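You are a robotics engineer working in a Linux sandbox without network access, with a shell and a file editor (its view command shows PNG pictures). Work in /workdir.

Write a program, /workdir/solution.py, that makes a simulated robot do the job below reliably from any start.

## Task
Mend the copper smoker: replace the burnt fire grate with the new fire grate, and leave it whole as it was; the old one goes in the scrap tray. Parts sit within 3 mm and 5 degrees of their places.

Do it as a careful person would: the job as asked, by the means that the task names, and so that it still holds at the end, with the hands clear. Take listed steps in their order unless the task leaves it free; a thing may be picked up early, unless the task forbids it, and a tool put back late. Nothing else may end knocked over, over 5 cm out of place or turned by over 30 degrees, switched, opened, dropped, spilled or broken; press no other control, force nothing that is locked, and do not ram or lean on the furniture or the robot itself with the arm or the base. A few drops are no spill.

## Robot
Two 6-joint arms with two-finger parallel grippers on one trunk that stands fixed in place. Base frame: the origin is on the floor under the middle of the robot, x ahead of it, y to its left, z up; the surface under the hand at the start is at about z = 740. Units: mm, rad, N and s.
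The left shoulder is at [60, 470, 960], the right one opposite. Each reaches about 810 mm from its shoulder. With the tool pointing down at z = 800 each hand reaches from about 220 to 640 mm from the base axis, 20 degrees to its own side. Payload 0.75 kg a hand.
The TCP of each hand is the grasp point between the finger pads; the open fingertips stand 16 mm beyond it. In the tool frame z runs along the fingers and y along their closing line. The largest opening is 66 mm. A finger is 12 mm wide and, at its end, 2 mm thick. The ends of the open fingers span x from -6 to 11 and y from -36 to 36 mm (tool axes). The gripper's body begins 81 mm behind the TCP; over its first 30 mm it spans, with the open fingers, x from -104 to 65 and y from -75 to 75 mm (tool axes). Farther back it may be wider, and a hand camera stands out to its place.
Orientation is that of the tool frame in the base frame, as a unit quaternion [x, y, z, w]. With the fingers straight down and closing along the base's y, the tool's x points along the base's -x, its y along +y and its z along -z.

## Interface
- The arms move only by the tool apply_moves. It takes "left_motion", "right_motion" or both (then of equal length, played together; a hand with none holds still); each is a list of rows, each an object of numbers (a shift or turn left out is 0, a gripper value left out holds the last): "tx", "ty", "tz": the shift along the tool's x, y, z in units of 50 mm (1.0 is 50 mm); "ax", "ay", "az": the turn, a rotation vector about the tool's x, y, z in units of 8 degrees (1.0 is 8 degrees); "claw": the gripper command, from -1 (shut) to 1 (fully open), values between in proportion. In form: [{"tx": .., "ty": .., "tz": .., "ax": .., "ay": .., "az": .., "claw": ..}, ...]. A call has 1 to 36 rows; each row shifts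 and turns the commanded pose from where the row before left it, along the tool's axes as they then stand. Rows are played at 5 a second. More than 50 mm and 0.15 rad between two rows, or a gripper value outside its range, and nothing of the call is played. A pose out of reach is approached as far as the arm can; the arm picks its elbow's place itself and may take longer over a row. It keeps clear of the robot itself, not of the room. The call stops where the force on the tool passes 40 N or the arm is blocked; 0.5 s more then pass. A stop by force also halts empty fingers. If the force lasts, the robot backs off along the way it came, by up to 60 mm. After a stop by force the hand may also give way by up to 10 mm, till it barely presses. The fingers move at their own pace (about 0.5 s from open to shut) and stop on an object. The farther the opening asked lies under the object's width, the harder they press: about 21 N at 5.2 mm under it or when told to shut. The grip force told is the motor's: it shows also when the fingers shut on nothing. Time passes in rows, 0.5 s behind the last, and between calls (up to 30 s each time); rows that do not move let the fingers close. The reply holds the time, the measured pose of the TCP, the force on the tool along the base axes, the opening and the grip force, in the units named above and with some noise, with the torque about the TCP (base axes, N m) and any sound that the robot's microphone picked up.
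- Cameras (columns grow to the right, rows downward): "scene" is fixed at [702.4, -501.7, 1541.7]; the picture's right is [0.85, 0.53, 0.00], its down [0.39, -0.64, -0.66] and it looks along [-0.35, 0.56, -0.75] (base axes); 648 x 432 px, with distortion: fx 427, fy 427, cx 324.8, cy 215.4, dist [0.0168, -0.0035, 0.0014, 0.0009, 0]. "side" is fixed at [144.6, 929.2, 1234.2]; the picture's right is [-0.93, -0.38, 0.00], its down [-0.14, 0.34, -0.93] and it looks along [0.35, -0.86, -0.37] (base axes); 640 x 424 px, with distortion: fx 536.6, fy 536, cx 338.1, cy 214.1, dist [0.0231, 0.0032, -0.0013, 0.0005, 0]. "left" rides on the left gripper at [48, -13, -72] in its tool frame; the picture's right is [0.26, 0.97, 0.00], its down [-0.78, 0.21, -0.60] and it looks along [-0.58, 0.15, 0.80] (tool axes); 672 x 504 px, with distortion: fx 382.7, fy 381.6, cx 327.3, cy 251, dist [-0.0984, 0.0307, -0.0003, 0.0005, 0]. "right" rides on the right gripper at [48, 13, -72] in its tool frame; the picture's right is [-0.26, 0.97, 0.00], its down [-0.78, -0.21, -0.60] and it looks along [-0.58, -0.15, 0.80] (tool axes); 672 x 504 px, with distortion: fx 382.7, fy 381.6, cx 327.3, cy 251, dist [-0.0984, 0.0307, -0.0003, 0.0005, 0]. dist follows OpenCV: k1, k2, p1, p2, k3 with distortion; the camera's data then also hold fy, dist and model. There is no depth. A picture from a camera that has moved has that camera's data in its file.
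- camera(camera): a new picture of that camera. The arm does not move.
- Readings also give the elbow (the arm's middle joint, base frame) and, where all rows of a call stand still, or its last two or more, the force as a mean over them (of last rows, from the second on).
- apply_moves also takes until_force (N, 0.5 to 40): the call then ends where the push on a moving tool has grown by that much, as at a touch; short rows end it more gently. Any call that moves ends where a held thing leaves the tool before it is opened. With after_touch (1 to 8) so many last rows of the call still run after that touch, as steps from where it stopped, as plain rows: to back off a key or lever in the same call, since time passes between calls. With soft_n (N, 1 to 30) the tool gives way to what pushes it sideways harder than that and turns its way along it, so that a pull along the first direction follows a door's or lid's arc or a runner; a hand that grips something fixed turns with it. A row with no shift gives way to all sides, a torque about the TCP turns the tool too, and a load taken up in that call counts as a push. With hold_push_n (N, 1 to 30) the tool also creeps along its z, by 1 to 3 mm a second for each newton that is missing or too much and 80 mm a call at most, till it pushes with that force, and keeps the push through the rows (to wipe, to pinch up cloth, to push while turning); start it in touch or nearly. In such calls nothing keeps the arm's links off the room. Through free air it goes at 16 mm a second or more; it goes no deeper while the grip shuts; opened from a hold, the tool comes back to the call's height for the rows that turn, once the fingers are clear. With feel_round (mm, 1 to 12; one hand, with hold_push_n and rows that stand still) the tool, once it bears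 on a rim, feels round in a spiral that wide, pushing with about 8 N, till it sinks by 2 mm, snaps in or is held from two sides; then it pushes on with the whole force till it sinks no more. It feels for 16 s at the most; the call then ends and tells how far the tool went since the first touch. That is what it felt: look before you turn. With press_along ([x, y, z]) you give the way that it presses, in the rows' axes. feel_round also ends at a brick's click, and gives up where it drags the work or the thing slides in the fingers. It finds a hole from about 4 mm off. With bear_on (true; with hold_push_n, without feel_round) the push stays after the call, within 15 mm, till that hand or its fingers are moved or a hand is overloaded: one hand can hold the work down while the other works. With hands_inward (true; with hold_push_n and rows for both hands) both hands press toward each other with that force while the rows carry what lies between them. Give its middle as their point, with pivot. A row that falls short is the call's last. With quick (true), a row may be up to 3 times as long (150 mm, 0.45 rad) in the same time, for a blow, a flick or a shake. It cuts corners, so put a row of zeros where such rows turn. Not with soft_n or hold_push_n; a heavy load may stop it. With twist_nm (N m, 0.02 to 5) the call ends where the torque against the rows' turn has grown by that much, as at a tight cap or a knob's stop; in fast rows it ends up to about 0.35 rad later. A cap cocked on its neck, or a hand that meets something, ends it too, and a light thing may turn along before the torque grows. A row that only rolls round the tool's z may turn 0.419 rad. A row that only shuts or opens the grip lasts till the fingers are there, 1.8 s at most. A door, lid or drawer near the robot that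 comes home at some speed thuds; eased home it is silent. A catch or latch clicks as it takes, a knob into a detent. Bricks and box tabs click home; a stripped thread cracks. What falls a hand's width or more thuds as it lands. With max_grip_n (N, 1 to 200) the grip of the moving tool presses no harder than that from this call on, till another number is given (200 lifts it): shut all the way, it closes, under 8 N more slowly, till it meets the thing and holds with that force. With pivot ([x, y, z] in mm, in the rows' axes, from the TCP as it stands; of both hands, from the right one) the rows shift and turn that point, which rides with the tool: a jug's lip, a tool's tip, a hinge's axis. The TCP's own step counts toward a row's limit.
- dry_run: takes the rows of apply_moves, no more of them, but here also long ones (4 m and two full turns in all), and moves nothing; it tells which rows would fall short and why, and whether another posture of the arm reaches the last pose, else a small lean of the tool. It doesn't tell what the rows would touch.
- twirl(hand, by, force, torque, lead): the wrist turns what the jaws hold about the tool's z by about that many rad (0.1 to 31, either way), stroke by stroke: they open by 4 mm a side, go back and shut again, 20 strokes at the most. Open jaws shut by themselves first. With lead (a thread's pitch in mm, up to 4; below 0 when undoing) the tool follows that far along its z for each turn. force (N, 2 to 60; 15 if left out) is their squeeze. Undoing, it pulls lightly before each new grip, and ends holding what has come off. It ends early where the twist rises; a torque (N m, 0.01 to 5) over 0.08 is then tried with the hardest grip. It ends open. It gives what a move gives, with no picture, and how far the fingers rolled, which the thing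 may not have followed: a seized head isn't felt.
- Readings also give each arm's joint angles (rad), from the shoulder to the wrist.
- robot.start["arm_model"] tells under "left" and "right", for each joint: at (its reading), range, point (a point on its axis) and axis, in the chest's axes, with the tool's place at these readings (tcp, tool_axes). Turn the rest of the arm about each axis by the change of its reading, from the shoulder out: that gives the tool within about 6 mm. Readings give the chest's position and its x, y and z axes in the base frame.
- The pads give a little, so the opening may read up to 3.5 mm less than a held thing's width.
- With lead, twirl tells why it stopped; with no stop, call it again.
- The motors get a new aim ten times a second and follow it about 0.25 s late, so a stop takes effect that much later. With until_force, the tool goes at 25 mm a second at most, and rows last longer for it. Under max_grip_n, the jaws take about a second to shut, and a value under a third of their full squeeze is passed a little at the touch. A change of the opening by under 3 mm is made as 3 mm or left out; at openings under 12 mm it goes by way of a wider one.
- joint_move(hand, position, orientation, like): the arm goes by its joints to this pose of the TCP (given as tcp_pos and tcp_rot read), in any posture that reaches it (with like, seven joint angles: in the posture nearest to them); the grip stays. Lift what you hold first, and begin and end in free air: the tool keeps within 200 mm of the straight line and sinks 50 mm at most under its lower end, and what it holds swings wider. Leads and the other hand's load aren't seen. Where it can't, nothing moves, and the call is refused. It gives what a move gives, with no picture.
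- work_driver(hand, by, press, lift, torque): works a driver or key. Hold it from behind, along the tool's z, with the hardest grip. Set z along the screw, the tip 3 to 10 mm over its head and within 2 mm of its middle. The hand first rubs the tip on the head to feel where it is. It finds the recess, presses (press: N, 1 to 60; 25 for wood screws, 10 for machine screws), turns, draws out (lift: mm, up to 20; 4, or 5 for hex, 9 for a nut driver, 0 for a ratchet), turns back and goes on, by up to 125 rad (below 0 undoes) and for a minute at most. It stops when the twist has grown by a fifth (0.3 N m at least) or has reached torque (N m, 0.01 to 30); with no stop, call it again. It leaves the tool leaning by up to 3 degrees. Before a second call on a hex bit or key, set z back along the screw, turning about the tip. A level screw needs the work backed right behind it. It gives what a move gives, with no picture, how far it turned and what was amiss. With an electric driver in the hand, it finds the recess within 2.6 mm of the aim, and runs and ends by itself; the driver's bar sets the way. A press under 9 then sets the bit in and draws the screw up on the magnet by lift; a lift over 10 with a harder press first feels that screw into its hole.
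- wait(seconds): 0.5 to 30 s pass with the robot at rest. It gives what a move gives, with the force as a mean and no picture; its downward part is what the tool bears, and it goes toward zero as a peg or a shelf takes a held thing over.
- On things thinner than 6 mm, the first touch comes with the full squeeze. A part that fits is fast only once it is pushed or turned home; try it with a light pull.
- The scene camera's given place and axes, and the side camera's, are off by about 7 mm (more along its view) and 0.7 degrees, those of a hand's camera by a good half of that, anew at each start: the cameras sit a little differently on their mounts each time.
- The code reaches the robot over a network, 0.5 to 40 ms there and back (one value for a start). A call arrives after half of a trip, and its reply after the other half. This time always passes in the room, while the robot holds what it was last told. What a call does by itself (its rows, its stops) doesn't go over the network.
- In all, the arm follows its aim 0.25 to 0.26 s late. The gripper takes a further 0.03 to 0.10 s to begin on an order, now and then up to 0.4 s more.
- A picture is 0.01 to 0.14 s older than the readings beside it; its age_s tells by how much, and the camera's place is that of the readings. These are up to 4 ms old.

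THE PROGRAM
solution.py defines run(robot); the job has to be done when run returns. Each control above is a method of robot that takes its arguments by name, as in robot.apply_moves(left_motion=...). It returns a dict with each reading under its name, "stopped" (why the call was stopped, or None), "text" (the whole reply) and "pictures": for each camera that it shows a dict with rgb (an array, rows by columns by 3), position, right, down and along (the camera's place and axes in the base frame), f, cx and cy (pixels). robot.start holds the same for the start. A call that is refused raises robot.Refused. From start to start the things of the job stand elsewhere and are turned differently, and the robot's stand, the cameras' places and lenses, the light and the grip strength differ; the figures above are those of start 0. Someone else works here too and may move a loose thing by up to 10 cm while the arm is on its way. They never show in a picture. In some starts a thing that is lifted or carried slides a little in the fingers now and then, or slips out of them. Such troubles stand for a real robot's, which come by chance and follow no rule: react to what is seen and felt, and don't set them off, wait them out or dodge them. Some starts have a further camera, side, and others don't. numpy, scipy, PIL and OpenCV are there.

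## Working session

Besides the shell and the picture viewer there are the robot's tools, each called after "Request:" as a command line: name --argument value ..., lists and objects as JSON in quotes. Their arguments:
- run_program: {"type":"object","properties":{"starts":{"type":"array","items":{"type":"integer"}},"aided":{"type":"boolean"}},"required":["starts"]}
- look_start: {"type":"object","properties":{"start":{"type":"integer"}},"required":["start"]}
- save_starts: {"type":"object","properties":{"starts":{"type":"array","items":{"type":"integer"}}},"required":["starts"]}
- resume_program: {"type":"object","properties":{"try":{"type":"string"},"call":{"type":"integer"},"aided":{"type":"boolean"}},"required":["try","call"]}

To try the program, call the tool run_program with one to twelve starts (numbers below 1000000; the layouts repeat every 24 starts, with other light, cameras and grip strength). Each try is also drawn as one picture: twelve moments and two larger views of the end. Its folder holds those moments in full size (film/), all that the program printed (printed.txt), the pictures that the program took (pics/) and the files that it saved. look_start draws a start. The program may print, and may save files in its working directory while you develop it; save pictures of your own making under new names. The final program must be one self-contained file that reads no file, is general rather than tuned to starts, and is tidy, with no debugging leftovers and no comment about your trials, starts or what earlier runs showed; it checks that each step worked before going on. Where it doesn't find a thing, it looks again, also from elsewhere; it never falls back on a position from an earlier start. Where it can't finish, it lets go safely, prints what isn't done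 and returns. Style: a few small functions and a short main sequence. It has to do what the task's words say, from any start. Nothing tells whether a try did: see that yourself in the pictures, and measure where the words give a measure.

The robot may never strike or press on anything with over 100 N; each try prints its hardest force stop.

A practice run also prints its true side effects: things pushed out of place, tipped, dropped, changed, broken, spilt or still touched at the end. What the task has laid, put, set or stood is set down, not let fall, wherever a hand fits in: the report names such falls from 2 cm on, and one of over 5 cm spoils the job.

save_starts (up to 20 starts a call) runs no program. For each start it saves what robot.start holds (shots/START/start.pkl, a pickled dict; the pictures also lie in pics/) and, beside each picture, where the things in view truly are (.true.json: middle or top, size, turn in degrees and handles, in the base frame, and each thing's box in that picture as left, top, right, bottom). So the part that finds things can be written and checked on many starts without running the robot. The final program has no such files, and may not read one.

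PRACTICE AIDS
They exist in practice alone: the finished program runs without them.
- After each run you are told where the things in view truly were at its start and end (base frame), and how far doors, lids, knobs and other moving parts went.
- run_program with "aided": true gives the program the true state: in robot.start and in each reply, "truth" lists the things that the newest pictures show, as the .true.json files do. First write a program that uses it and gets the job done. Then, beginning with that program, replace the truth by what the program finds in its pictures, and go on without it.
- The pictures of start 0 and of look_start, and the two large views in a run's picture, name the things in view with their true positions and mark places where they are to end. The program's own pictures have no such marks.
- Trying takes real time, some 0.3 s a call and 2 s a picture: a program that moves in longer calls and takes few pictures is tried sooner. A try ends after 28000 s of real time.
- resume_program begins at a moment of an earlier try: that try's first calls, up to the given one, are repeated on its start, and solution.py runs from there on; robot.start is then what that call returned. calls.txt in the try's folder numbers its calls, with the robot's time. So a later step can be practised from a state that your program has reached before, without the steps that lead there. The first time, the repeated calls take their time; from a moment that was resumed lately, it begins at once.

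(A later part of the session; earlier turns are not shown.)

```bash
cd /workdir; cat dev/a_kin.py dev/b_see.py
```

```text
import cv2
import numpy as np
from scipy.spatial.transform import Rotation

TABLE = 740.0
UP = np.array([0.0, 0.0, 1.0])
JOINTS = [0, 1, 3, 4, 5, 6]


# ---------------------------------------------------------------- geometry

def turn(vector):
    return Rotation.from_rotvec(vector).as_matrix()


def turn_of(matrix):
    return Rotation.from_matrix(matrix).as_rotvec()


def unit(v):
    return v / (np.linalg.norm(v, axis=-1, keepdims=True) + 1e-12)


def level(a, b):
    """The level distance between points."""
    return np.linalg.norm(np.asarray(a)[..., :2] - np.asarray(b)[..., :2], axis=-1)


def frame(position, axes=np.eye(3)):
    """A 4x4 pose; the axes are made exactly orthonormal."""
    u, _, v = np.linalg.svd(np.asarray(axes, float))
    pose = np.eye(4)
    pose[:3, :3], pose[:3, 3] = u @ v, position
    return pose


def carry(pose, points):
    return np.asarray(points, float) @ pose[:3, :3].T + pose[:3, 3]


def shifted(pose, shift):
    return frame(pose[:3, 3] + shift, pose[:3, :3])


def nudged(pose, step):
    """The pose shifted by step[:3] and turned about its own origin by step[3:], in base axes."""
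    return frame(pose[:3, 3] + step[:3], turn(step[3:]) @ pose[:3, :3])


def gap(a, b):
    """The step that takes pose b to pose a."""
    return np.r_[a[:3, 3] - b[:3, 3], turn_of(a[:3, :3] @ b[:3, :3].T)]


def hand_axes(heading, lean=0.0):
    """Tool axes: fingers down, leaning toward the heading, and closing level across it."""
    return turn(UP * heading) @ turn([0, -lean, 0]) @ np.diag([-1.0, 1.0, -1.0])


class Chain:
    """The nominal kinematics of one arm."""

    def __init__(self, model, chest):
        self.at = np.array(model["at"])[JOINTS]
        self.range = np.array(model["range"])[JOINTS]
        self.points = carry(chest, np.array(model["point"])[JOINTS])
        self.axes = unit(np.array(model["axis"])[JOINTS]) @ chest[:3, :3].T
        self.tool = chest @ frame(model["tcp"], np.transpose(model["tool_axes"]))
        self.shoulder = self.points[1]

    def forward(self, q):
        """The tool's pose and its Jacobian at these joint angles."""
        pose, points, axes = np.eye(4), [], []
        for point, axis, spin in zip(self.points, self.axes, turn(self.axes * (q - self.at)[:, None])):
            points.append(carry(pose, point))
            axes.append(pose[:3, :3] @ axis)
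            link = np.eye(4)
            link[:3, :3], link[:3, 3] = spin, point - spin @ point
            pose = pose @ link
        pose = pose @ self.tool
        return pose, np.c_[np.cross(axes, pose[:3, 3] - np.array(points)), axes].T

    def inverse(self, pose, q):
        """The joint angles near q that give this pose, or None."""
        for _ in range(40):
            now, jacobian = self.forward(q)
            miss = gap(pose, now)
            if np.abs(miss[:3]).max() < 0.01 and np.abs(miss[3:]).max() < 1e-4:
                return q
            step = np.linalg.lstsq(jacobian, miss, rcond=None)[0]
            q = q + step * min(1, 0.4 / np.abs(step).max())
        return None
from functools import lru_cache
from a_kin import *


# ---------------------------------------------------------------- pictures

def camera_pose(picture):
    return frame(picture["position"], np.transpose([picture["right"], picture["down"], picture["along"]]))


def sample(image, pixels):
    """The image's values at these pixels; zero outside it."""
    flat = np.zeros((-(-pixels[..., 0].size // 1024) * 1024, 2), np.float32)
    flat[:pixels[..., 0].size] = pixels.reshape(-1, 2)
    values = cv2.remap(image, flat.reshape(-1, 1024, 2), None, cv2.INTER_LINEAR)
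    return values.reshape((len(flat),) + image.shape[2:])[:pixels[..., 0].size].reshape(pixels.shape[:-1] + image.shape[2:])


class View:
    """A picture with its lens and the pose of its camera."""

    def __init__(self, picture, pose):
        self.rgb, self.pose = picture["rgb"], pose
        self.focal = np.array([picture["f"], picture.get("fy", picture["f"])])
        self.middle = np.array([picture["cx"], picture["cy"]])
        self.dist = np.array(picture.get("dist", np.zeros(5)), float)
        self.free = np.ones(self.rgb.shape[:2], np.float32)

    @property
    def eye(self):
        return self.pose[:3, 3]

    def flat(self, pixels):
        """Pixels as undistorted directions (x, y, 1) in the camera's axes."""
        bent = (np.reshape(pixels, (-1, 1, 2)) - self.middle) / self.focal
        xy = cv2.undistortPointsIter(bent, np.eye(3), self.dist, None, None, (3, 20, 1e-8))
        return np.c_[xy[:, 0], np.ones(len(xy))]

    def pixels(self, points):
        local = (points - self.eye) @ self.pose[:3, :3]
        x, y = np.moveaxis(np.clip(local[..., :2] / np.maximum(local[..., 2:], 1e-3), -2, 2), -1, 0)
        k1, k2, p1, p2, k3 = self.dist
        r = x * x + y * y
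        gain = 1 + r * (k1 + r * (k2 + r * k3))
        bent = [x * gain + 2 * p1 * x * y + p2 * (r + 2 * x * x), y * gain + 2 * p2 * x * y + p1 * (r + 2 * y * y)]
        return np.stack(bent, -1) * self.focal + self.middle

    def outline(self, points, tangents):
        """Pixels of points on an edge, and the directions across the edge there."""
        pixels = self.pixels(points)
        return pixels, unit(self.pixels(points + 0.1 * tangents) - pixels)[..., ::-1] * [-1, 1]

    @lru_cache(maxsize=14)
    def slopes(self, blur):
        """The gradients of the blurred picture's logarithm and of its redness, in thousandths."""
        colour = np.float32(self.rgb)
        soft = cv2.GaussianBlur(np.dstack([np.log(colour + 10), (colour[..., 0] - colour[..., 2]) / (0.7 * colour.mean())]), (0, 0), blur)
        return [np.int16(cv2.Sobel(soft, -1, *d, scale=blur * 300).round()) for d in ((1, 0), (0, 1))]

    def contrast(self, pixels, across, blur, copper):
        """How steeply the colour changes at these pixels in these directions; with `copper`, how steeply it turns redder."""
        gx, gy = (sample(g, pixels) for g in self.slopes(blur))
        slope = (gx * across[..., :1] + gy * across[..., 1:]) / 1000
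        return np.maximum(slope[..., 3], 0) if copper else np.linalg.norm(slope[..., :3], axis=-1)

    def evidence(self, points, tangents, blur, copper=False):
        """From 0 to 1: how well the picture shows an edge at each of these points."""
        pixels, across = self.outline(points, tangents)
        sharp = self.contrast(pixels, across, blur, copper) - 1.5 * self.contrast(pixels, across[..., ::-1] * [-1, 1], blur, copper)
        free = sample(self.free, pixels)
        return np.clip(sharp / 0.15, 0, 1) * free, free

    def edges(self, points, tangents, reach, copper):
        """For each point: the pixel of the best edge within reach, the direction across it and a weight."""
        pixels, across = self.outline(points, tangents)
        steps = np.arange(-reach, reach + 0.1, 0.5)
        line = pixels[:, None] + steps[:, None] * across[:, None]
        power = self.contrast(line, across[:, None], 1.0, copper)
        peak = (power[:, 1:-1] >= power[:, :-2]) & (power[:, 1:-1] > power[:, 2:])
        merit = np.sqrt(power[:, 1:-1]) * peak * np.exp(-(steps[1:-1] / reach) ** 2)
        n, k = np.arange(len(pixels)), merit.argmax(1) + 1
        before, top, after = power[n, k - 1], power[n, k], power[n, k + 1]
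        shift = steps[k] + np.clip(0.25 * (before - after) / (before - 2 * top + after - 1e-9), -0.25, 0.25)
        aligned = top > 1.5 * self.contrast(line[n, k], across[:, ::-1] * [-1, 1], 1.0, copper)
        weight = np.clip(top / 0.08 - 0.4, 0, 1) * peak[n, k - 1] * aligned * (sample(self.free, line).min(1) > 0.9)
        return pixels + shift[:, None] * across, across, weight


def fit_edges(views, edges_of, state, spread, reaches, copper=False):
    """Bends `state` till the edges that edges_of(view, state) predicts lie on those of the pictures.

    edges_of gives points and tangents in the thing's own axes, and a function from a state to the thing's pose.
    Returns the state and the share of the visible edge points that were met."""
    start, state = np.array(state, float), np.array(state, float)
    for reach in reaches:
        misses, slopes, weights, visible, due = [], [], [], 0, 30
        for view in views:
            points, tangents, pose_of = edges_of(view, state)
            if not len(points):
                continue
            pose = pose_of(state)
            found, across, weight = view.edges(carry(pose, points), tangents @ pose[:3, :3].T, reach, copper)
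            here = view.pixels(carry(pose, points))
            visible, due = visible + (sample(view.free, here) > 0.9).sum(), max(due, 0.5 * len(points))
            misses.append(((found - here) * across).sum(1))
            slopes.append(np.transpose([((view.pixels(carry(pose_of(state + d), points)) - here) * across).sum(1) / d.sum()
                                        for d in np.diag(np.multiply(spread, 1e-3))]))
            weights.append(weight)
        if not misses:
            return state, 0.0
        miss, slope, weight = np.concatenate(misses), np.vstack(slopes), np.concatenate(weights)
        step = np.zeros_like(state)
        for scale in (reach, reach / 2, reach / 3, reach / 4):
            trust = weight / (1 + ((miss - slope @ step) / scale) ** 2) ** 2 * 0.5
            step = np.linalg.solve(slope.T @ (slope * trust[:, None]) + np.diag(np.power(spread, -2.0)),
                                   slope.T @ (miss * trust) + (start - state) / np.square(spread))
        state = state + step
    return state, (weight * (np.abs(miss - slope @ step) < 1.0)).sum() / max(visible, due)


def grid(*axes):
    return np.stack(np.meshgrid(*axes, indexing="ij"), -1).reshape(-1, len(axes))


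def finger_edges():
    """Points and tangents along the outline of the open fingers, in the tool's axes."""
    lines = [((0.7, 33, 16), (7.5, 33, 16), 12), ((-1.7, 33.2, 13.5), (-16.5, 37.2, -29), 24), ((9.7, 36.6, 13), (15.3, 47.7, -14), 24)]
    points = np.vstack([np.linspace(a, b, n) for a, b, n in lines])
    tangents = np.vstack([np.tile(unit(np.subtract(b, a)), (n, 1)) for a, b, n in lines])
    return np.vstack([points, points * [1, -1, 1]]), np.vstack([tangents, tangents * [1, -1, 1]])


def camera_seat(pictures, mount):
    """Where the hand's camera truly sits, from the open fingers in its pictures."""
    view = View({**pictures[0], "rgb": np.median([p["rgb"] for p in pictures], axis=0)}, mount)
    points, tangents = finger_edges()
    shifts = grid(np.arange(-12, 13, 1.5), np.arange(-12, 13, 1.5), np.arange(-14, 15, 2.0))
    shift = shifts[view.evidence(points + shifts[:, None], tangents, 3.0)[0].sum(1).argmax()]
    state, _ = fit_edges([view], lambda v, s: (points, tangents, lambda s: nudged(np.eye(4), s)),
                         np.r_[shift, 0, 0, 0], [5, 5, 5, 0.003, 0.003, 0.003], (8, 5, 3, 2))
    return np.linalg.inv(nudged(np.eye(4), state)) @ mount


def finger_shadow(view, tool, width):
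    """Marks the part of a hand camera's picture that the fingers hide."""
    shape = np.array([(-2, -1, 17.5), (10.5, -1, 17.5), (10.5, 3.5, 17.5), (-2, 3.5, 17.5), (-26, 4, -52), (25, -1, -52),
                      (22, 22, -28), (-18, 22, -28), (25, 45, -52), (-26, 45, -52)])
    ends = np.vstack([np.linspace(a, b, 9) for a in shape for b in shape])
    for side in (-1, 1):
        pixels = view.pixels(carry(tool, (ends + [0, width / 2, 0]) * [1, side, 1]))
        cv2.fillConvexPoly(view.free, cv2.convexHull(np.int32(pixels)), 0)
```

```bash
cd /workdir; cat dev/d_arm.py dev/e_part.py
```

```text
from c_cal import *


# ---------------------------------------------------------------- arms

LOG = []  #dbg
STRETCHED = 0.42
WRIST = (0, 0, -200)
STIFFNESS = np.array([50, 130, 200, 10, 40, 10]) * 1000.0


class Trouble(Exception):
    """A step that did not work."""


def between(a, b, share):
    return nudged(a, gap(b, a) * share)


def eased(*steps):
    """Shares of a way, for rows that begin and end gently and are at most one of these steps long."""
    count = int(max(steps) * 1.3) + 1
    even = np.arange(1, count + 1) / count
    return even - 0.3 * np.sin(2 * np.pi * even) / (2 * np.pi)


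class Friction:
    """How far each joint trails its aim when it runs either way; learnt as the arm moves."""

    def __init__(self):
        self.state = np.radians([[0, 0.22], [-1.0, 0.9], [-0.22, 0.4], [0, 0.18], [0, 0.35], [0, 0.25]])
        self.cover = np.array([np.diag(np.square([w, w]) * 0.2) for w in self.state[:, 1]])

    @property
    def band(self):
        return self.state[:, 0] + np.array([[-1], [1]]) * self.state[:, 1]

    def learn(self, lag, way, travel):
        for j, (_, width) in enumerate(self.state):
            self.cover[j] += np.diag([0.06, 0.02]) * width ** 2 * (0.1 + travel)
            if way[j]:
                row = np.array([1, way[j]])
                gain = self.cover[j] @ row / (row @ self.cover[j] @ row + 0.0015 ** 2)
                self.state[j] += gain * np.clip(lag[j] - row @ self.state[j], -0.01, 0.01)
                self.cover[j] -= np.outer(gain, row @ self.cover[j])
        self.state[:, 1] = np.maximum(self.state[:, 1], 0.001)


class Arm:
    """One arm, moved in true coordinates. It tracks the joint angles last commanded, `aim`.

    `load` is the thing that it carries, and `hold` that thing's pose in the tool's axes."""
    load, hold, heard = None, None, ""

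    def __init__(self, robot, side):
        self.robot, self.side, self.sign = robot, side, 1 if side == "left" else -1
        start = robot.start
        self.chain = Chain(start["arm_model"][side], frame(start["chest position"], np.transpose(start["chest axes"])))
        self.note(start)
        self.mount = np.linalg.inv(self.reading) @ camera_pose(start["pictures"][side])
        self.build, self.friction = Build(self.chain, self.mount), Friction()
        self.anchor()

    def note(self, reply):
        self.reply = reply
        q = np.array(reply[self.side + "_joint angles"])[JOINTS]
        self.reading = frame(reply[self.side + "_tcp_pos"], self.chain.forward(q)[0][:3, :3])
        exact = self.chain.inverse(self.reading, q)
        self.q = q if exact is None else exact
        self.width = reply[self.side + "_gripper_width"]
        self.force = np.array(reply[self.side + "_ft_force"])
        self.heard += str(reply.get("heard") or "")
        if self.load:
            self.load.pose = self.pose @ self.hold
            if self.width < 0.3 * self.load.grip.width or "left the tool" in str(reply["stopped"]):
                lost, self.load = self.load, None
                self.aim = self.q
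                print('SLIP', lost.name, lost.place.round(), reply['clock'])  #dbg
                raise Trouble(f"the {lost.name} slipped out of the fingers")

    @property
    def pose(self):
        return self.build.tool(self.q)

    @property
    def heading(self):
        """The way in which its load is turned."""
        return np.arctan2(*(self.pose @ self.hold)[1::-1, 0])

    def anchor(self):
        """Commands a known pose, so that rows can be counted from it. Needs free air."""
        self.aim = self.q + self.friction.state[:, 0]
        pose = self.chain.forward(self.aim)[0]
        self.note(self.robot.joint_move(hand=self.side, position=pose[:3, 3].tolist(), like=np.insert(self.aim, 2, 0).tolist(),
                                        orientation=Rotation.from_matrix(pose[:3, :3]).as_quat().tolist()))

    def joints_for(self, pose, near=None, bend=STRETCHED):
        """The readings at which the tool truly has this pose; None if it is out of reach."""
        if np.linalg.norm(carry(pose, WRIST) - self.chain.shoulder) > 620:
            return None
        q = self.q if near is None else near
        true = self.chain.inverse(shifted(pose, -UP * self.build.error[14]), q)
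        if true is None:
            return None
        q = true - self.build.offsets(true, self.build.error)
        return q if self.allows(q, bend) else None

    def allows(self, q, bend):
        """Whether these joint angles keep off the joints' ends, and off a straight elbow or wrist."""
        return (np.abs(q - self.chain.range.mean(1)) < np.ptp(self.chain.range, axis=1) / 2 - 0.06).all() and q[2] > bend and q[4] > 0.15

    def posture(self, pose):
        """The same, in the arm's usual posture, however it stands now."""
        return self.joints_for(pose, np.array([-self.sign * self.bearing(pose[:3, 3]), 0.4, 1.4, 0, 1.2, 0]))

    def reaches(self, pose):
        return self.posture(pose) is not None

    def play(self, aims, claw=None, rest=1, **options):
        """Sends joint aims as rows."""
        aims = list(aims) + [aims[-1]] * rest
        q0 = self.q  #dbg
        for first in range(0, len(aims), 36):
            poses = [self.chain.forward(q)[0] for q in [self.aim] + aims[first:first + 36]]
            steps = [np.linalg.inv(a) @ b for a, b in zip(poses, poses[1:])]
            rows = [dict(zip(("tx", "ty", "tz", "ax", "ay", "az"),
                             np.r_[s[:3, 3] / 50, np.degrees(turn_of(s[:3, :3])) / 8].round(6).tolist())) for s in steps]
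            if claw is not None:
                rows[0]["claw"] = float(claw)
            self.note(self.robot.apply_moves(**{self.side + "_motion": rows}, **options))
            if self.reply["stopped"]:
                self.aim = self.q
                raise Trouble(f"the {self.side} arm was {self.reply['stopped'].split(';')[0]}")
            self.aim = aims[first:first + 36][-1]
        LOG.append((self.side, q0, np.array(aims), self.q, self.force, self.width, self.friction.band, self.reply[self.side + '_ft_torque']))  #dbg

    def line(self, poses, step):
        """Joint angles along straight lines through the poses; None if they leave the arm's reach."""
        path = [self.q]
        for a, b in zip([self.pose, *poses], poses):
            for share in eased(np.linalg.norm(gap(b, a)[:3]) / step, np.linalg.norm(gap(b, a)[3:]) / 0.08):
                path.append(self.joints_for(between(a, b, share), path[-1], min(0.3, self.q[2] - 0.05)))
                if path[-1] is None:
                    return None
        return path[1:]

    def follow(self, path, free=True, **options):
        """Runs through these joint angles, with aims that lead by what friction holds back."""
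        before, aims, lag, run = self.q, [], self.aim - self.q, np.zeros(6)
        for q, change in zip(path, np.diff([before, *path], axis=0)):
            lag = np.clip(lag + 10 * change, *self.friction.band)
            run = np.where(run * change > 0, run, 0) + change
            aims.append(q + lag)
        self.play(aims, **options)
        if free:
            self.friction.learn(self.aim - self.q, np.sign(run) * (np.abs(run) > 0.008), np.abs(self.q - before)[1:3].sum())

    def go(self, *poses, step=25, **options):
        path = self.line(poses, step)
        if path is None:
            raise Trouble(f"the {self.side} arm cannot reach {poses[-1][:3, 3].round()}")
        self.follow(path, **options)

    def settle(self, pose, point=(0, 0, 0), within=1.0, tries=4):
        """Creeps till a point that rides with the tool is where this pose puts it."""
        goal = self.joints_for(pose)
        for _ in range(tries):
            miss = carry(pose, point) - carry(self.pose, point)
            if np.linalg.norm(miss * [1, 1, 0.5]) < within:
                break
            short, lag, band = goal - self.q, self.aim - self.q, self.friction.band
            edge = np.where(short > 0, np.maximum(band[1] - 0.001, lag), np.minimum(band[0] + 0.001, lag))
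            self.play([np.where(np.abs(short) > 0.001, goal + edge, self.aim)])

    def bear(self, pose, force):
        """Pulls up or presses down at this pose, by aiming as far past it as the soft joints give under that force."""
        q = self.joints_for(pose, bend=0.3)
        if q is None:
            raise Trouble(f"the {self.side} arm cannot reach {pose[:3, 3].round()}")
        give = self.chain.forward(q)[1][2] * force / STIFFNESS
        self.play([q + np.where(give > 0, *self.friction.band[::-1]) + give], rest=2)

    def grip(self, width, **options):
        self.play([self.aim], claw=np.clip(width / 33 - 1, -1, 1), rest=3, **options)

    def look(self):
        picture = self.robot.camera(camera=self.side)["pictures"][self.side]
        return self.view_of(picture, self.q, self.width)

    def view_of(self, picture, near, width):
        q = self.chain.inverse(camera_pose(picture) @ np.linalg.inv(self.mount), near)
        q = near if q is None else q
        view = View(picture, self.build.camera(q))
        view.build, view.q, view.tool = self.build, q, self.build.tool(q)
        finger_shadow(view, view.tool, width)
        return view

    def bearing(self, point):
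        x, y = np.asarray(point)[:2] - self.chain.shoulder[:2]
        return np.arctan2(y, x)

    def around(self, reach, bearing, height, heading=0, lean=0, roll=0):
        """A pose given from the shoulder, in mm and degrees; bearing and heading count toward the other arm."""
        bearing, heading, lean, roll = np.radians([-self.sign * bearing, -self.sign * (bearing + heading), lean, self.sign * roll])
        place = self.chain.shoulder[:2] + reach * np.array([np.cos(bearing), np.sin(bearing)])
        return frame([*place, height], hand_axes(heading, lean) @ turn([roll, 0, 0]))

    def retire(self):
        self.go(self.around(300, 12, 1090))


SURVEY = [(290, -8, 1075, -15, -22, 0), (370, 4, 1060, 15, -2, 8), (330, 22, 1070, -35, -16, 0), (370, 30, 1050, 45, -14, 14),
          (320, 50, 1080, -30, -22, -10), (420, 55, 1045, -50, -6, 12), (400, 62, 1040, 5, -20, -14), (470, 45, 1060, 30, 0, 0),
          (440, 35, 1050, -25, -8, 0), (300, 40, 1045, 15, -4, 10), (390, 22, 1090, 75, -8, -12), (310, 45, 1130, -5, -18, 0)]


def survey(arms, rise=0):
    """Looks over the table with both hands and learns from the pictures how the arms truly are."""
    views = []
    for arm, other in (arms, arms[::-1]):
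        other.retire()
        shots = []
        for place in SURVEY:
            arm.go(shifted(arm.around(*place), UP * rise), step=30, rest=2)
            shots.append((arm.robot.camera(camera=arm.side)["pictures"][arm.side], arm.q, arm.reading))
        mounts = np.array([np.linalg.inv(reading) @ camera_pose(picture) for picture, _, reading in shots]).mean(0)
        arm.mount = frame(mounts[:3, 3], mounts[:3, :3])
        arm.build.seat = camera_seat([picture for picture, _, _ in shots], arm.mount)
        views += [arm.view_of(picture, q, arm.width) for picture, q, _ in shots]
    return views, calibrate(views, [arm.build for arm in arms])
from collections import namedtuple
from itertools import product
from d_arm import *


# ---------------------------------------------------------------- round parts

PAD = np.array([4.0, 0.0, 8.0])
Grip = namedtuple("Grip", "height aside opening width squeeze")


class Thing:
    """Something round about its own z, which starts at its foot.

    `outline` runs round its wall as (radius, height); `rings` are the circles that show as edges.
    With `copper`, the picture is redder outside a ring, or inside if its radius is negative.
    `seat` is its foot's height over the smoker's; on the way there it meets something at each of its `gates`."""

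    def __init__(self, name, outline, rings, seat=0, gates=(), grip=None, copper=False):
        self.name, self.outline, self.rings = name, np.array(outline, float), np.array(rings, float)
        self.seat, self.gates, self.grip, self.copper = seat, gates, grip, copper
        self.radius, self.height = self.outline.max(0)
        self.pose, self.site, self.tries = None, None, 0

    @property
    def place(self):
        return self.pose[:3, 3]

    def hides(self, points, eye):
        """Which of these points its wall hides from the eye; all in its own axes."""
        (r0, z0), (r1, z1) = self.outline[:-1].T, self.outline[1:].T
        z1 = np.where(z1 == z0, z0 - 0.05, z1)
        slope, ray = (r1 - r0) / (z1 - z0), eye - points
        wall, rise = r0 + slope * (points[:, 2:] - z0), slope * ray[:, 2:]
        a = (ray[:, :2] ** 2).sum(1, keepdims=True) - rise ** 2
        b = (ray[:, :2] * points[:, :2]).sum(1, keepdims=True) - rise * wall
        spare = b * b - a * ((points[:, :2] ** 2).sum(1, keepdims=True) - wall ** 2)
        t = (np.array([-1, 1])[:, None, None] * np.sqrt(np.abs(spare)) - b) / (a + 1e-12)
        along = (points[:, 2:] + t * ray[:, 2:] - z0) / (z1 - z0)
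        far = t * np.linalg.norm(ray, axis=1, keepdims=True) > 1.0
        return ((spare > 0) & far & (t < 1) & (along >= 0) & (along <= 1)).any((0, 2))

    def edges(self, pose, eye, others=(), pitch=3.0):
        """Points and tangents, in its own axes, of the rings and side lines that the eye sees when it has this pose."""
        own = carry(np.linalg.inv(pose), eye)
        points, tangents, clear = [], [], []
        for r, z in self.rings:
            angle = np.linspace(0, 2 * np.pi, int((abs(r) * 3 + 50) / pitch), endpoint=False)
            out = np.c_[np.cos(angle), np.sin(angle), 0 * angle]
            points.append(out * r + UP * z), tangents.append(np.cross(UP, out)), clear.append(0 * out)
        for (r0, z0), (r1, z1) in zip(self.outline, self.outline[1:]):
            cosine = (r0 + (own[2] - z0) * (r1 - r0) / max(z1 - z0, 1e-6)) / np.hypot(*own[:2])
            if z1 - z0 > 8 and abs(cosine) < 1 and not self.copper:
                for angle in np.arctan2(own[1], own[0]) + np.arccos(cosine) * np.array([-1, 1]):
                    out = np.array([np.cos(angle), np.sin(angle), 0])
                    line = np.linspace(out * r0 + UP * z0, out * r1 + UP * z1, int((z1 - z0) / pitch / 1.5) + 3)[1:-1]
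                    points.append(line), tangents.append(0 * line + unit(out * (r1 - r0) + UP * (z1 - z0))), clear.append(0 * line + out * 0.3)
        points, tangents = np.vstack(points), np.vstack(tangents)
        hidden = self.hides(points + np.vstack(clear), own)
        for other in others:
            riding = level(other.place, self.place) < 30
            into = np.linalg.inv(shifted(other.pose, (pose[:3, 3] - self.place) * [1, 1, 0] * riding))
            hidden |= other.hides(carry(into @ pose, points), carry(into, eye))
        return points[~hidden], tangents[~hidden]

    def fit(self, views, start, spread, others=(), pivot=0):
        """The pose near `start` that matches the pictures best, and the share of its edges that they show."""
        def pose_of(state):
            return start @ tipped(state[:3], np.r_[state[3:], 0], pivot)

        state, share = fit_edges(views, lambda v, s: (*self.edges(pose_of(s), v.eye, others), pose_of), np.zeros(5), spread, (4, 3, 2), self.copper)
        return pose_of(state), share

    def likeness(self, views, pose, shifts, step, others=()):
        """How well the pictures show it at each of these shifts from the pose, which lie `step` apart."""
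        shown, seen = np.zeros(len(shifts)), np.zeros(len(shifts))
        tiles = np.unique(np.round(shifts / 70), axis=0, return_inverse=True)[1].ravel()
        probes = carry(pose, self.rings[:, 1:] * UP) + grid([-40, 0, 40], [-40, 0, 40], [0])[:, None]
        for view, tile in product(views, range(tiles.max() + 1)):
            k = tiles == tile
            middle = shifts[k].mean(0)
            if sample(view.free, view.pixels(probes + middle)).any():
                points, tangents = self.edges(shifted(pose, middle), view.eye, others, 3 + step)
                if len(points):
                    points = carry(pose, points)
                    scale = view.focal[0] / np.linalg.norm(points + middle - view.eye, axis=1).mean()
                    blur = 1.5 ** np.clip(np.round(np.log(0.45 * step * scale) / np.log(1.5)), 0, 4)
                    evidence, free = view.evidence(points + shifts[k, None], tangents @ pose[:3, :3].T, blur, self.copper)
                    shown[k] += evidence.sum(1)
                    seen[k] += free.sum(1)
        return shown / (seen + 0.25 * seen.max() + 1)

    def search_near(self, views, pose, reach, others=()):
        """Looks for it within a few millimetres of this pose. Returns the best pose and its share."""
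        near = grid(np.arange(-reach, reach + 0.1), np.arange(-reach, reach + 0.1), [0] if self.copper else [-2.5, 0, 2.5])
        starts = [np.zeros(3), *peaks(near, self.likeness(views, pose, near, 1, others), 1.5, 3)]
        spread = [2, 2, 0.2 if self.copper else 1, 0.003, 0.003]
        found = best(self.fit(views, shifted(pose, start), spread, others) for start in starts)
        ray = unit(carry(found[0], UP * self.height) - views[-1].eye)
        return best([found] + [self.fit(views, shifted(found[0], ray * d), spread, others) for d in (-2, 2) if not self.copper])

    def search(self, views, pose, reach, others=()):
        """The same, within a wide `reach` (x, y) of this pose, wherever nothing else stands."""
        shifts = grid(np.arange(-reach[0], reach[0] + 1, 4), np.arange(-reach[1], reach[1] + 1, 4), [0])
        for other in others:
            if level(other.place, self.place) > 30:
                shifts = shifts[level(shifts + pose[:3, 3], other.place) > 45]
        starts = peaks(shifts, self.likeness(views, pose, shifts, 4, others), 12, 5)
        return best(self.search_near(views, shifted(pose, start), 6, others) for start in starts)

    def search_in_hand(self, view, pose, others=()):
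        """Its pose between the fingers, where it may have slid or swung from this one, and the share of its edges shown."""
        shifts = grid(np.arange(-9, 9.1, 1.5), [0], np.arange(-12, 6.1, 1.5)) @ pose[:3, :3].T
        swings = [pose @ tipped(0, [0, pitch, 0], self.grip.height) for pitch in np.arange(-0.16, 0.161, 0.02)]
        scores = np.array([self.likeness([view], swing, shifts, 1.5, others) for swing in swings])
        swing, shift = np.unravel_index(scores.argmax(), scores.shape)
        stayed, slid = (self.fit([view], start, [1.5, 1, 1.5, 0.015, 0.015], others, self.grip.height)
                        for start in (pose, shifted(swings[swing], shifts[shift])))
        return slid if slid[1] > stayed[1] + 0.03 else stayed


def peaks(shifts, scores, apart, count):
    """The best few shifts that lie well apart."""
    shifts, found = shifts[np.argsort(-scores)], []
    while len(shifts) and len(found) < count:
        found.append(shifts[0])
        shifts = shifts[level(shifts, shifts[0]) > apart]
    return found


def best(fits):
    return max(fits, key=lambda fit: fit[1])


def tipped(shift, tilt, pivot):
    """A shift, and a tilt about the point of z at this height."""
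    return frame(shift + UP * pivot - turn(tilt) @ UP * pivot, turn(tilt))


def make_things():
    """The smoker's body, the burnt grate, the new one, and what stands on a grate from the inside out."""
    grate = ([(39.1, 17.5), (39.1, 19.5), (2.9, 19.5), (2.9, 120), (6.8, 124), (6.8, 135.6), (3.9, 140), (0, 140)],
             [(39.1, 19.5), (6.8, 124), (6.8, 135.6), (3.9, 140)], 4, (120, 102.5), Grip(130, 0, 32, 12.5, 200))
    return [
        Thing("smoker's body", [(51, 0), (51, 4), (42.2, 4), (42.2, 93), (51, 93), (51, 95.7), (42.2, 95.7), (42.2, 103), (45.9, 103),
                                (45.9, 107.5), (42.2, 107.5), (42.2, 120), (40.3, 120), (40.3, 4), (0, 4)],
              [(40.3, 120), (-45.9, 107.5)], copper=True),
        Thing("burnt grate", *grate),
        Thing("new grate", *grate),
        Thing("liner", [(37.8, 0), (37.8, 108), (36.85, 112), (35.25, 112), (35.25, 0)],
              [(37.8, 0), (36.85, 112), (35.25, 112), (35.25, 0)], 24, (144, 120), Grip(106, 36.5, 20, 2, 15)),
        Thing("fuel cartridge", [(27.8, 0), (27.8, 130), (9.7, 130), (9.7, 0)],
              [(27.8, 0)] + [(r, 130) for r in (27.8, 25.4, 23.7, 13.5, 11.8, 9.7)], 24, (144,), Grip(123, 0, 66, 53, 10)),
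        Thing("spark screen", [(31.9, 0), (31.9, 12), (6.9, 12), (6.9, 25.6), (5, 28), (0, 28)],
              [(31.9, 0), (31.9, 12), (6.9, 12), (6.9, 25.6), (5, 28)], 144, (154,), Grip(23, 0, 32, 12.5, 200)),
        Thing("funnel top", [(45.3, 0), (45.3, 50), (12.5, 89.6), (12.5, 114), (10.3, 114), (10.3, 89.6)],
              [(45.3, 0), (45.3, 50), (12.5, 89.6), (12.5, 114), (10.3, 114)], 108, (172, 120), Grip(102, 0, 46, 23.8, 200))]
```

```bash
cd /workdir; cat dev/f_table.py dev/i_main.py dev/sol_run.py dev/dv.py dev/t_plan.py dev/mock.py dev/plot.py dev/build.py
```

```text
from e_part import *


# ---------------------------------------------------------------- the table

CELL = 4
CELLS = np.stack(np.meshgrid(np.arange(100, 860, CELL), np.arange(-700, 800, CELL), indexing="ij"), -1)


def from_above(view, height):
    """The picture laid on the level plane at this height, and which of its cells it shows."""
    points = np.concatenate([CELLS, np.full(CELLS.shape[:2] + (1,), height)], -1)
    pixels, rays = view.pixels(points), unit(points - view.eye)
    seen = (sample(view.free, pixels) > 0.99) & (rays @ view.pose[:3, 2] > 0.6) & (rays[..., 2] < -0.45)
    return sample(cv2.GaussianBlur(view.rgb, (0, 0), 1.5), pixels), seen


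def bare_table(views):
    """For each cell, how far it is to the nearest one that is not bare table."""
    votes, count = np.zeros(CELLS.shape[:2]), np.zeros(CELLS.shape[:2])
    for view in views:
        colour, seen = from_above(view, TABLE)
        shade = np.log(cv2.medianBlur(colour, 5) + 5.0)
        usual = shade[seen & (shade[..., 1] >= np.median(shade[seen][:, 1]))]
        shade -= np.median(usual, axis=0)
        votes += seen & (np.ptp(shade, axis=2) < 0.1) & (np.abs(shade[..., 1]) < 0.3)
        count += seen
    return cv2.distanceTransform(np.uint8(votes > 0.3 * count), cv2.DIST_L2, 5) * CELL


def redness(view, cover=None):
    """For each cell: 1 where the picture shows the tray's red, -1 where it shows something else than that or the cover."""
    colour, seen = from_above(view, TABLE + 25)
    if cover:
        into, points = np.linalg.inv(cover.pose), np.insert(CELLS[seen], 2, TABLE + 25, axis=1)
        seen[seen] = ~cover.hides(carry(into, points + 30 * unit(points - view.eye)), carry(into, view.eye))
    fingers = np.median(view.rgb[view.free < 0.5], axis=0)
    red, green, blue = np.moveaxis(colour / (fingers + 0.1), -1, 0)
    return np.float32(seen * np.where((red > 1.28 * green) & (green - blue < 0.2 * (red - green)), 1, -1))


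def pooled(votes):
    return np.sum(votes, axis=0) / np.maximum(np.abs(votes).sum(0), 1)


def tray_share(votes, tray):
    """How red the cells are that a tray with this pose covers."""
    return votes[(np.abs((CELLS - tray[:2, 3]) @ tray[:2, :2]) < [95, 65]).all(-1)].mean()


def find_tray(votes):
    """The pose of the middle of the tray's floor, and how red the cells are that it covers."""
    square = np.stack(np.meshgrid(*[np.arange(-30, 31) * CELL] * 2, indexing="ij"), -1)
    best = (-np.inf,)
    for angle in np.radians(np.arange(0, 180, 5)):
        inside = np.float32((np.abs(square @ turn(UP * angle)[:2, :2]) < [95, 65]).all(-1))
        score = cv2.GaussianBlur(cv2.filter2D(votes, -1, inside / inside.sum()), (0, 0), 1)
        best = max(best, (score.max(), angle, *CELLS.reshape(-1, 2)[score.argmax()]))
    return frame([*best[2:], TABLE + 4], turn(UP * best[1])), best[0]
from h_job import *


# ---------------------------------------------------------------- the job

def look_over(robot):
    """Surveys the table, from other heights too if need be. Returns the bench, or None if something is missing."""
    arms = [Arm(robot, side) for side in ("left", "right")]
    for rise in (0, 25, -12):
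        try:
            bench = Bench(arms, *survey(arms, rise))
            if bench.complete:
                return bench
        except (Trouble, robot.Refused, ValueError, IndexError) as trouble:
            print(f"Mishap in the survey: {trouble}")
            for arm in arms:
                arm.anchor()
        print('INCOMPLETE')  #dbg
    return None


def clear_hands(bench):
    """Sets down what a hand still holds and takes both hands out of the way."""
    for arm in bench.arms * 2:
        try:
            if arm.load:
                lower(arm, arm.load.place.copy(), arm.heading, bench.ground(arm.load)[1])
                let_go(arm)
            rest(bench, arm)
        except (Trouble, arm.robot.Refused) as trouble:
            print(f"Mishap: {trouble}")


def report(bench):
    places = [(bench.old, "tray")] + [(thing, "smoker") for thing in (bench.new, *bench.layers)]
    undone = [f"the {thing.name} is not in place in the {site}" for thing, site in places if thing.site != site]
    print("Not done: " + "; ".join(undone) + "." if undone else "Done: the smoker is whole, with its new grate, and the burnt one is in the tray.")


def run(robot):
    bench = look_over(robot)
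    if bench is None:
        print("Not done: the smoker, the new grate and the scrap tray were not all found; nothing was moved.")
        return
    mend(bench)
    clear_hands(bench)
    report(bench)
import sys; sys.path.insert(0,'/workdir/dev')
import i_main, d_arm
from dv import *
import traceback
def run(robot):
    robot=Proxy(robot); survey=i_main.survey
    def logged(*a):
        r=survey(*a); dump((*r,robot.truth),'survey2.pkl'); return r
    i_main.survey=logged
    try: i_main.run(robot)
    except Exception: print(traceback.format_exc()[-500:])
    dump(d_arm.LOG,'LOG.pkl')
"""dev harness: counting/logging robot proxy, checkpoints"""
import pickle, os, time, sys
import numpy as np
np.set_printoptions(suppress=True,linewidth=200,precision=2)
class Proxy:
    def __init__(s,robot,n=0):
        s.r=robot; s.n=n; s.start=robot.start; s.Refused=robot.Refused; s.truth={}; s.upd(robot.start); s.last=None
    def upd(s,r):
        for t in r.get('truth') or []:
            if 'centre' in t: s.truth[t['name']]=t
    def __getattr__(s,name):
        f=getattr(s.r,name)
        def g(**k):
            r=f(**k)
            if name!='dry_run': s.n+=1
            s.upd(r); s.last=r
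            extra={a:b for a,b in r.items() if not a.startswith(('left','right','chest','text','clock','pictures','truth','stopped','taken','stops so far'))}
            if r.get('stopped') or set(extra)-{'heard'} or extra.get('heard') not in (None,'pop','snap') or 'short' in r['text']: print('  !!',s.n,r.get('stopped'),extra,[l for l in r['text'].split('\n') if 'short' in l])
            return r
        return g
class P(pickle.Pickler):
    def persistent_id(s,o): return 'robot' if isinstance(o,Proxy) else None
import b_see,cv2,glob
def _get(v):
    d={**v.__dict__,'free':np.packbits(v.free>.5),'codes':None}
    if 'file' in d: d['rgb']=None
    return d
def _set(v,d):
    v.__dict__.update(d); v.__dict__.pop('slopes',None)
    if v.rgb is None: v.rgb=np.ascontiguousarray(cv2.imread(v.file)[...,::-1])
    v.free=np.float32(v.free if v.free.ndim==2 else np.unpackbits(v.free)[:v.rgb[...,0].size].reshape(v.rgb.shape[:2]))
def _copy(v):
    c=object.__new__(b_see.View); c.__dict__.update(v.__dict__); return c
b_see.View.__getstate__,b_see.View.__setstate__,b_see.View.__copy__=_get,_set,_copy
def dump(o,path,mode='wb'):
    with open(path,mode) as f: P(f).dump(o)
def loads(path,robot=None):
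    with open(path,'rb') as f:
        while f.peek(1):
            u=pickle.Unpickler(f); u.persistent_load=lambda i:robot; yield u.load()
def load(path,robot=None): return next(loads(path,robot))
def checkpoint(robot,state):
    dump((robot.n,robot.truth,state),f'ck{robot.n}.pkl'); print('CHECKPOINT',os.getcwd(),robot.n)
def resume(robot,path):
    robot=Proxy(robot); robot.n,robot.truth,state=load(path,robot); return robot,state
def st(arm,tag='',goal=None):
    from a_kin import gap,turn_of
    p=arm.pose
    print(arm.robot.n,tag,arm.side,p[:3,3].round(1),'' if goal is None else gap(p,goal)*[1,1,1,57.3,57.3,57.3],'F',arm.force,'w',arm.width,arm.reply[arm.side+'_grasp_force'],'t',arm.reply['clock'])
NAMES={'bur':'burnt fire grate','new':'new fire grate','lin':'fire liner','fue':'fuel cartridge','spa':'spark screen','fun':'smoker funnel top','smo':'copper smoker'}
LINES=[]
def true_foot(robot,key):
    t=[v for k,v in robot.truth.items() if NAMES[key].split()[-1] in k and (key not in('bur','new') or key in k) and (key!='smo' or 'copper' in k)]
    if not t: return None
    t=t[0]; c=np.array(t['centre'],float); c[2]=t['foot_top_z'][0]
    if key=='smo': a=np.radians(t['yaw']); c[:2]-=33.5*np.array([np.cos(a),np.sin(a)])
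    return c,t['tilt']
FITS=[]
def say(tag,thing,pose=None,share=None,ref=None,arm=None,views=None,others=()):
    import copy
    if views:
        for v in views:
            if not hasattr(v,'file') and os.path.isdir('pics'):
                name=os.path.abspath(max(glob.glob('pics/*.png'),key=lambda s:int(s[5:].split('_')[0])))
                im=cv2.imread(name)
                if im is not None and np.array_equal(im[...,::-1],v.rgb): v.file=name
        dump((tag,thing,pose,share,list(views),list(others),len(LINES)+1),'FITS.pkl','ab')
    k=thing.name[:3]; s=f'{tag} {k}'
    f=lambda v:' '.join(f'{x:.1f}' for x in v)
    if pose is not None:
        ref=thing.pose if ref is None else ref
        s+=f' @{f(pose[:3,3])} d({f(pose[:3,3]-ref[:3,3])}) t({f(np.degrees(pose[:2,2]))}) {share:.2f}'
    if arm is not None:
        s+=f' F({f(arm.force)}) n{arm.robot.n} {arm.heard}'
        if tag[:5] in('TRUTH','FOUND') and hasattr(arm.robot,'truth'): s+=' true '+' body '.join(str(None) if t is None else f'{f(t[0])} t{t[1]}' for t in (true_foot(arm.robot,k),true_foot(arm.robot,'smo')))+f' me {f(thing.place)}'
    LINES.append(s)
    with open('log.txt','a') as o: o.write(s+'\n')
def step(b):
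    r=b.arms[0].robot
    if hasattr(r,'truth'): dump((r.n,r.truth,(b,0)),f'ck{r.n}.pkl'); say(f'CK {r.n}',b.body)
import sys,time,glob
from g_plan import *
from dv import *
from mock import mock_arms
ims=[]
for d in sys.argv[1:] or sorted(glob.glob('../runs/013_start*')):
    n=int(d.split('start')[1]); V,pl,T=load(d+'/survey.pkl'); arms=mock_arms(n)
    import os
    if os.path.exists(d+'/bench.pkl'): b=load(d+'/bench.pkl'); b.arms=arms; th=make_things(); [setattr(x,'pose',y.pose) for x,y in zip(th,b.things)]; b.things=th; b.body,b.old,b.new,*b.layers=th
    else: b=Bench(arms,V,pl); b.arms=None; dump(b,d+'/bench.pkl'); b.arms=arms
    for a in arms: a.retire()
    A=[from_above(v,TABLE) for v in V[::2]]; im=np.ma.median(np.ma.array([a[0] for a in A],mask=[np.repeat(~a[1][...,None],3,2) for a in A]),axis=0).filled(0).astype(np.uint8)[...,::-1].copy()
    im=cv2.resize(im[::-1,::-1],None,fx=2,fy=2); px=lambda p:(int((798-p[1])/2),int((858-p[0])/2))
    for q in b.marks: cv2.circle(im,px(q),1,(255,0,255),-1)
    out=f'{n} {b.complete} '; t0=time.time()
    steps=[(t,'table') for t in b.layers[::-1]]+[(b.old,'tray'),(b.new,'smoker')]+[(t,'smoker') for t in b.layers]
    try:
      for th,target in steps:
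        for _ in range(4):
            if b.where(th)==target: break
            arm,lean,goal=b.plan(th,target); out+=f'{th.name[:3]}:{arm.side[0]}{np.degrees(lean):.0f}'
            for a in arms: a is arm or a.retire()
            h0,h1=b.heading(arm,th,th.place,lean),b.heading(arm,th,goal,lean,HIGH)
            if abs(h0-arm.bearing(th.place))+abs(h1-arm.bearing(goal))>.01: out+='*'
            g=grip_pose(arm,th,th.place,h0,lean); travel(b,arm,shifted(g,UP*HOVER)); arm.go(g)
            arm.load,arm.hold=th,np.linalg.inv(g)@frame(th.place,turn(UP*h0))
            arm.go(shifted(g,UP*(th.gates[0]-th.seat+15 if b.where(th)=='smoker' else 40)))
            g=grip_pose(arm,th,goal,h1,lean); arm.path=[]; travel(b,arm,shifted(g,UP*(th.gates[0]-th.seat+15 if level(goal,b.body.place)<5 else 45)))
            out+=f'^{max((arm.chain.forward(q)[0]@arm.hold)[2,3] for q in arm.path)-740:.0f} '
            arm.go(g); arm.load=None; th.pose=frame(goal); arm.go(shifted(g,UP*HOVER))
            cv2.circle(im,px(goal),int(th.radius/2),(0,255,0) if arm.side=='left' else (0,0,255),1); 
            if level(goal,b.body.place)>5: cv2.putText(im,th.name[:3],(px(goal)[0]-12,px(goal)[1]+4),0,.4,(255,0,0))
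    except Trouble as e: out+=' TROUBLE '+str(e)
    print(out,round(time.time()-t0,1),flush=True); ims.append(im[20:370,20:660])
ims+=[ims[0]*0]*(-len(ims)%3)
cv2.imwrite('/workdir/v/m1.png',np.vstack([np.hstack(ims[i:i+3]) for i in range(0,len(ims),3)]))
"""kinematic stand-in for the robot (no pictures)"""
import pickle
from d_arm import *
class Mock:
    class Refused(Exception): pass
    def __init__(s,n):
        s.start=pickle.load(open(f'/workdir/shots/{n}/start.pkl','rb')); s.r={k:v for k,v in s.start.items()}; s.r['stopped']=None; s.arms={}; s.n=0
def mock_arms(n):
    m=Mock(n)
    def play(self,aims,claw=None,rest=1,**k):
        self.aim=aims[-1]; self.q=self.aim-self.friction.state[:,0]; self.path=getattr(self,'path',[])+list(aims); return True
    Arm.play=play; Arm.anchor=lambda s:setattr(s,'aim',s.q); Friction.learn=lambda *a:None
    arms=Arm(m,'left'),Arm(m,'right')
    for a in arms: a.friction.state*=0
    return arms
import cv2, numpy as np
COL=[(200,0,0),(0,140,0),(0,0,220),(200,120,0),(150,0,150),(0,150,150),(90,90,90),(250,100,150)]
def scatter(series,xl,yl,title='',size=330,step=None,lines=False):
    im=np.full((size,size,3),255,np.uint8)
    f=lambda x,y:(int((x-xl[0])/(xl[1]-xl[0])*size),int(size-(y-yl[0])/(yl[1]-yl[0])*size))
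    sx,sy=step or ((xl[1]-xl[0])/10,(yl[1]-yl[0])/10)
    for x in np.arange(np.ceil(xl[0]/sx),xl[1]/sx)*sx: cv2.line(im,f(x,yl[0]),f(x,yl[1]),(0,0,0) if abs(x)<1e-9 else (225,225,225))
    for y in np.arange(np.ceil(yl[0]/sy),yl[1]/sy)*sy: cv2.line(im,f(xl[0],y),f(xl[1],y),(0,0,0) if abs(y)<1e-9 else (225,225,225))
    for k,(xs,ys) in enumerate(series):
        P=[f(x,y) for x,y in zip(xs,ys)]
        for p in P: cv2.circle(im,p,2,COL[k%8],-1)
        if lines:
            for a,b in zip(P,P[1:]): cv2.line(im,a,b,COL[k%8])
    cv2.putText(im,title,(4,14),0,.45,(0,0,0),1); cv2.rectangle(im,(0,0),(size-1,size-1),(0,0,0))
    return im
import re
parts=['a_kin','b_see','c_cal','d_arm','e_part','f_table','g_plan','h_job','i_main']
DOC='''"""Mends the copper smoker: takes it apart, swaps its fire grate and puts it together again.

Both hands first look over the table; the pictures calibrate the arms and show where things are.
Then one part after the other is found again, gripped, carried, set down and checked by a new picture.
The next move always follows from where the parts are seen to be, so mishaps are made good on the way.
"""
'''
imports={}; plain=set(); body=[]
for p in parts:
    lines=[]
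    for l in open(f'/workdir/dev/{p}.py').read().split('\n'):
        if l.endswith('#dbg') or re.match(r'from [a-i]_\w+ import \*',l): continue
        m=re.match(r'from (\S+) import (.*)',l)
        if m: imports.setdefault(m[1],set()).update(m[2].split(', ')); continue
        if l.startswith('import '): plain.add(l); continue
        lines.append(l)
    body.append('\n'.join(lines).strip('\n'))
f=lambda ks:''.join(f'from {k} import {", ".join(sorted(imports[k]))}\n' for k in sorted(ks))
head=DOC+f(k for k in imports if not k.startswith('scipy'))+'\n'+''.join(l+'\n' for l in sorted(plain))+f(k for k in imports if k.startswith('scipy'))
src=head+'\n'+'\n\n\n'.join(body)+'\n'
compile(src,'solution.py','exec'); open('/workdir/final.py','w').write(src); print(len(src.split('\n')),'lines',len(src),'bytes; longest',max(map(len,src.split('\n'))))
```

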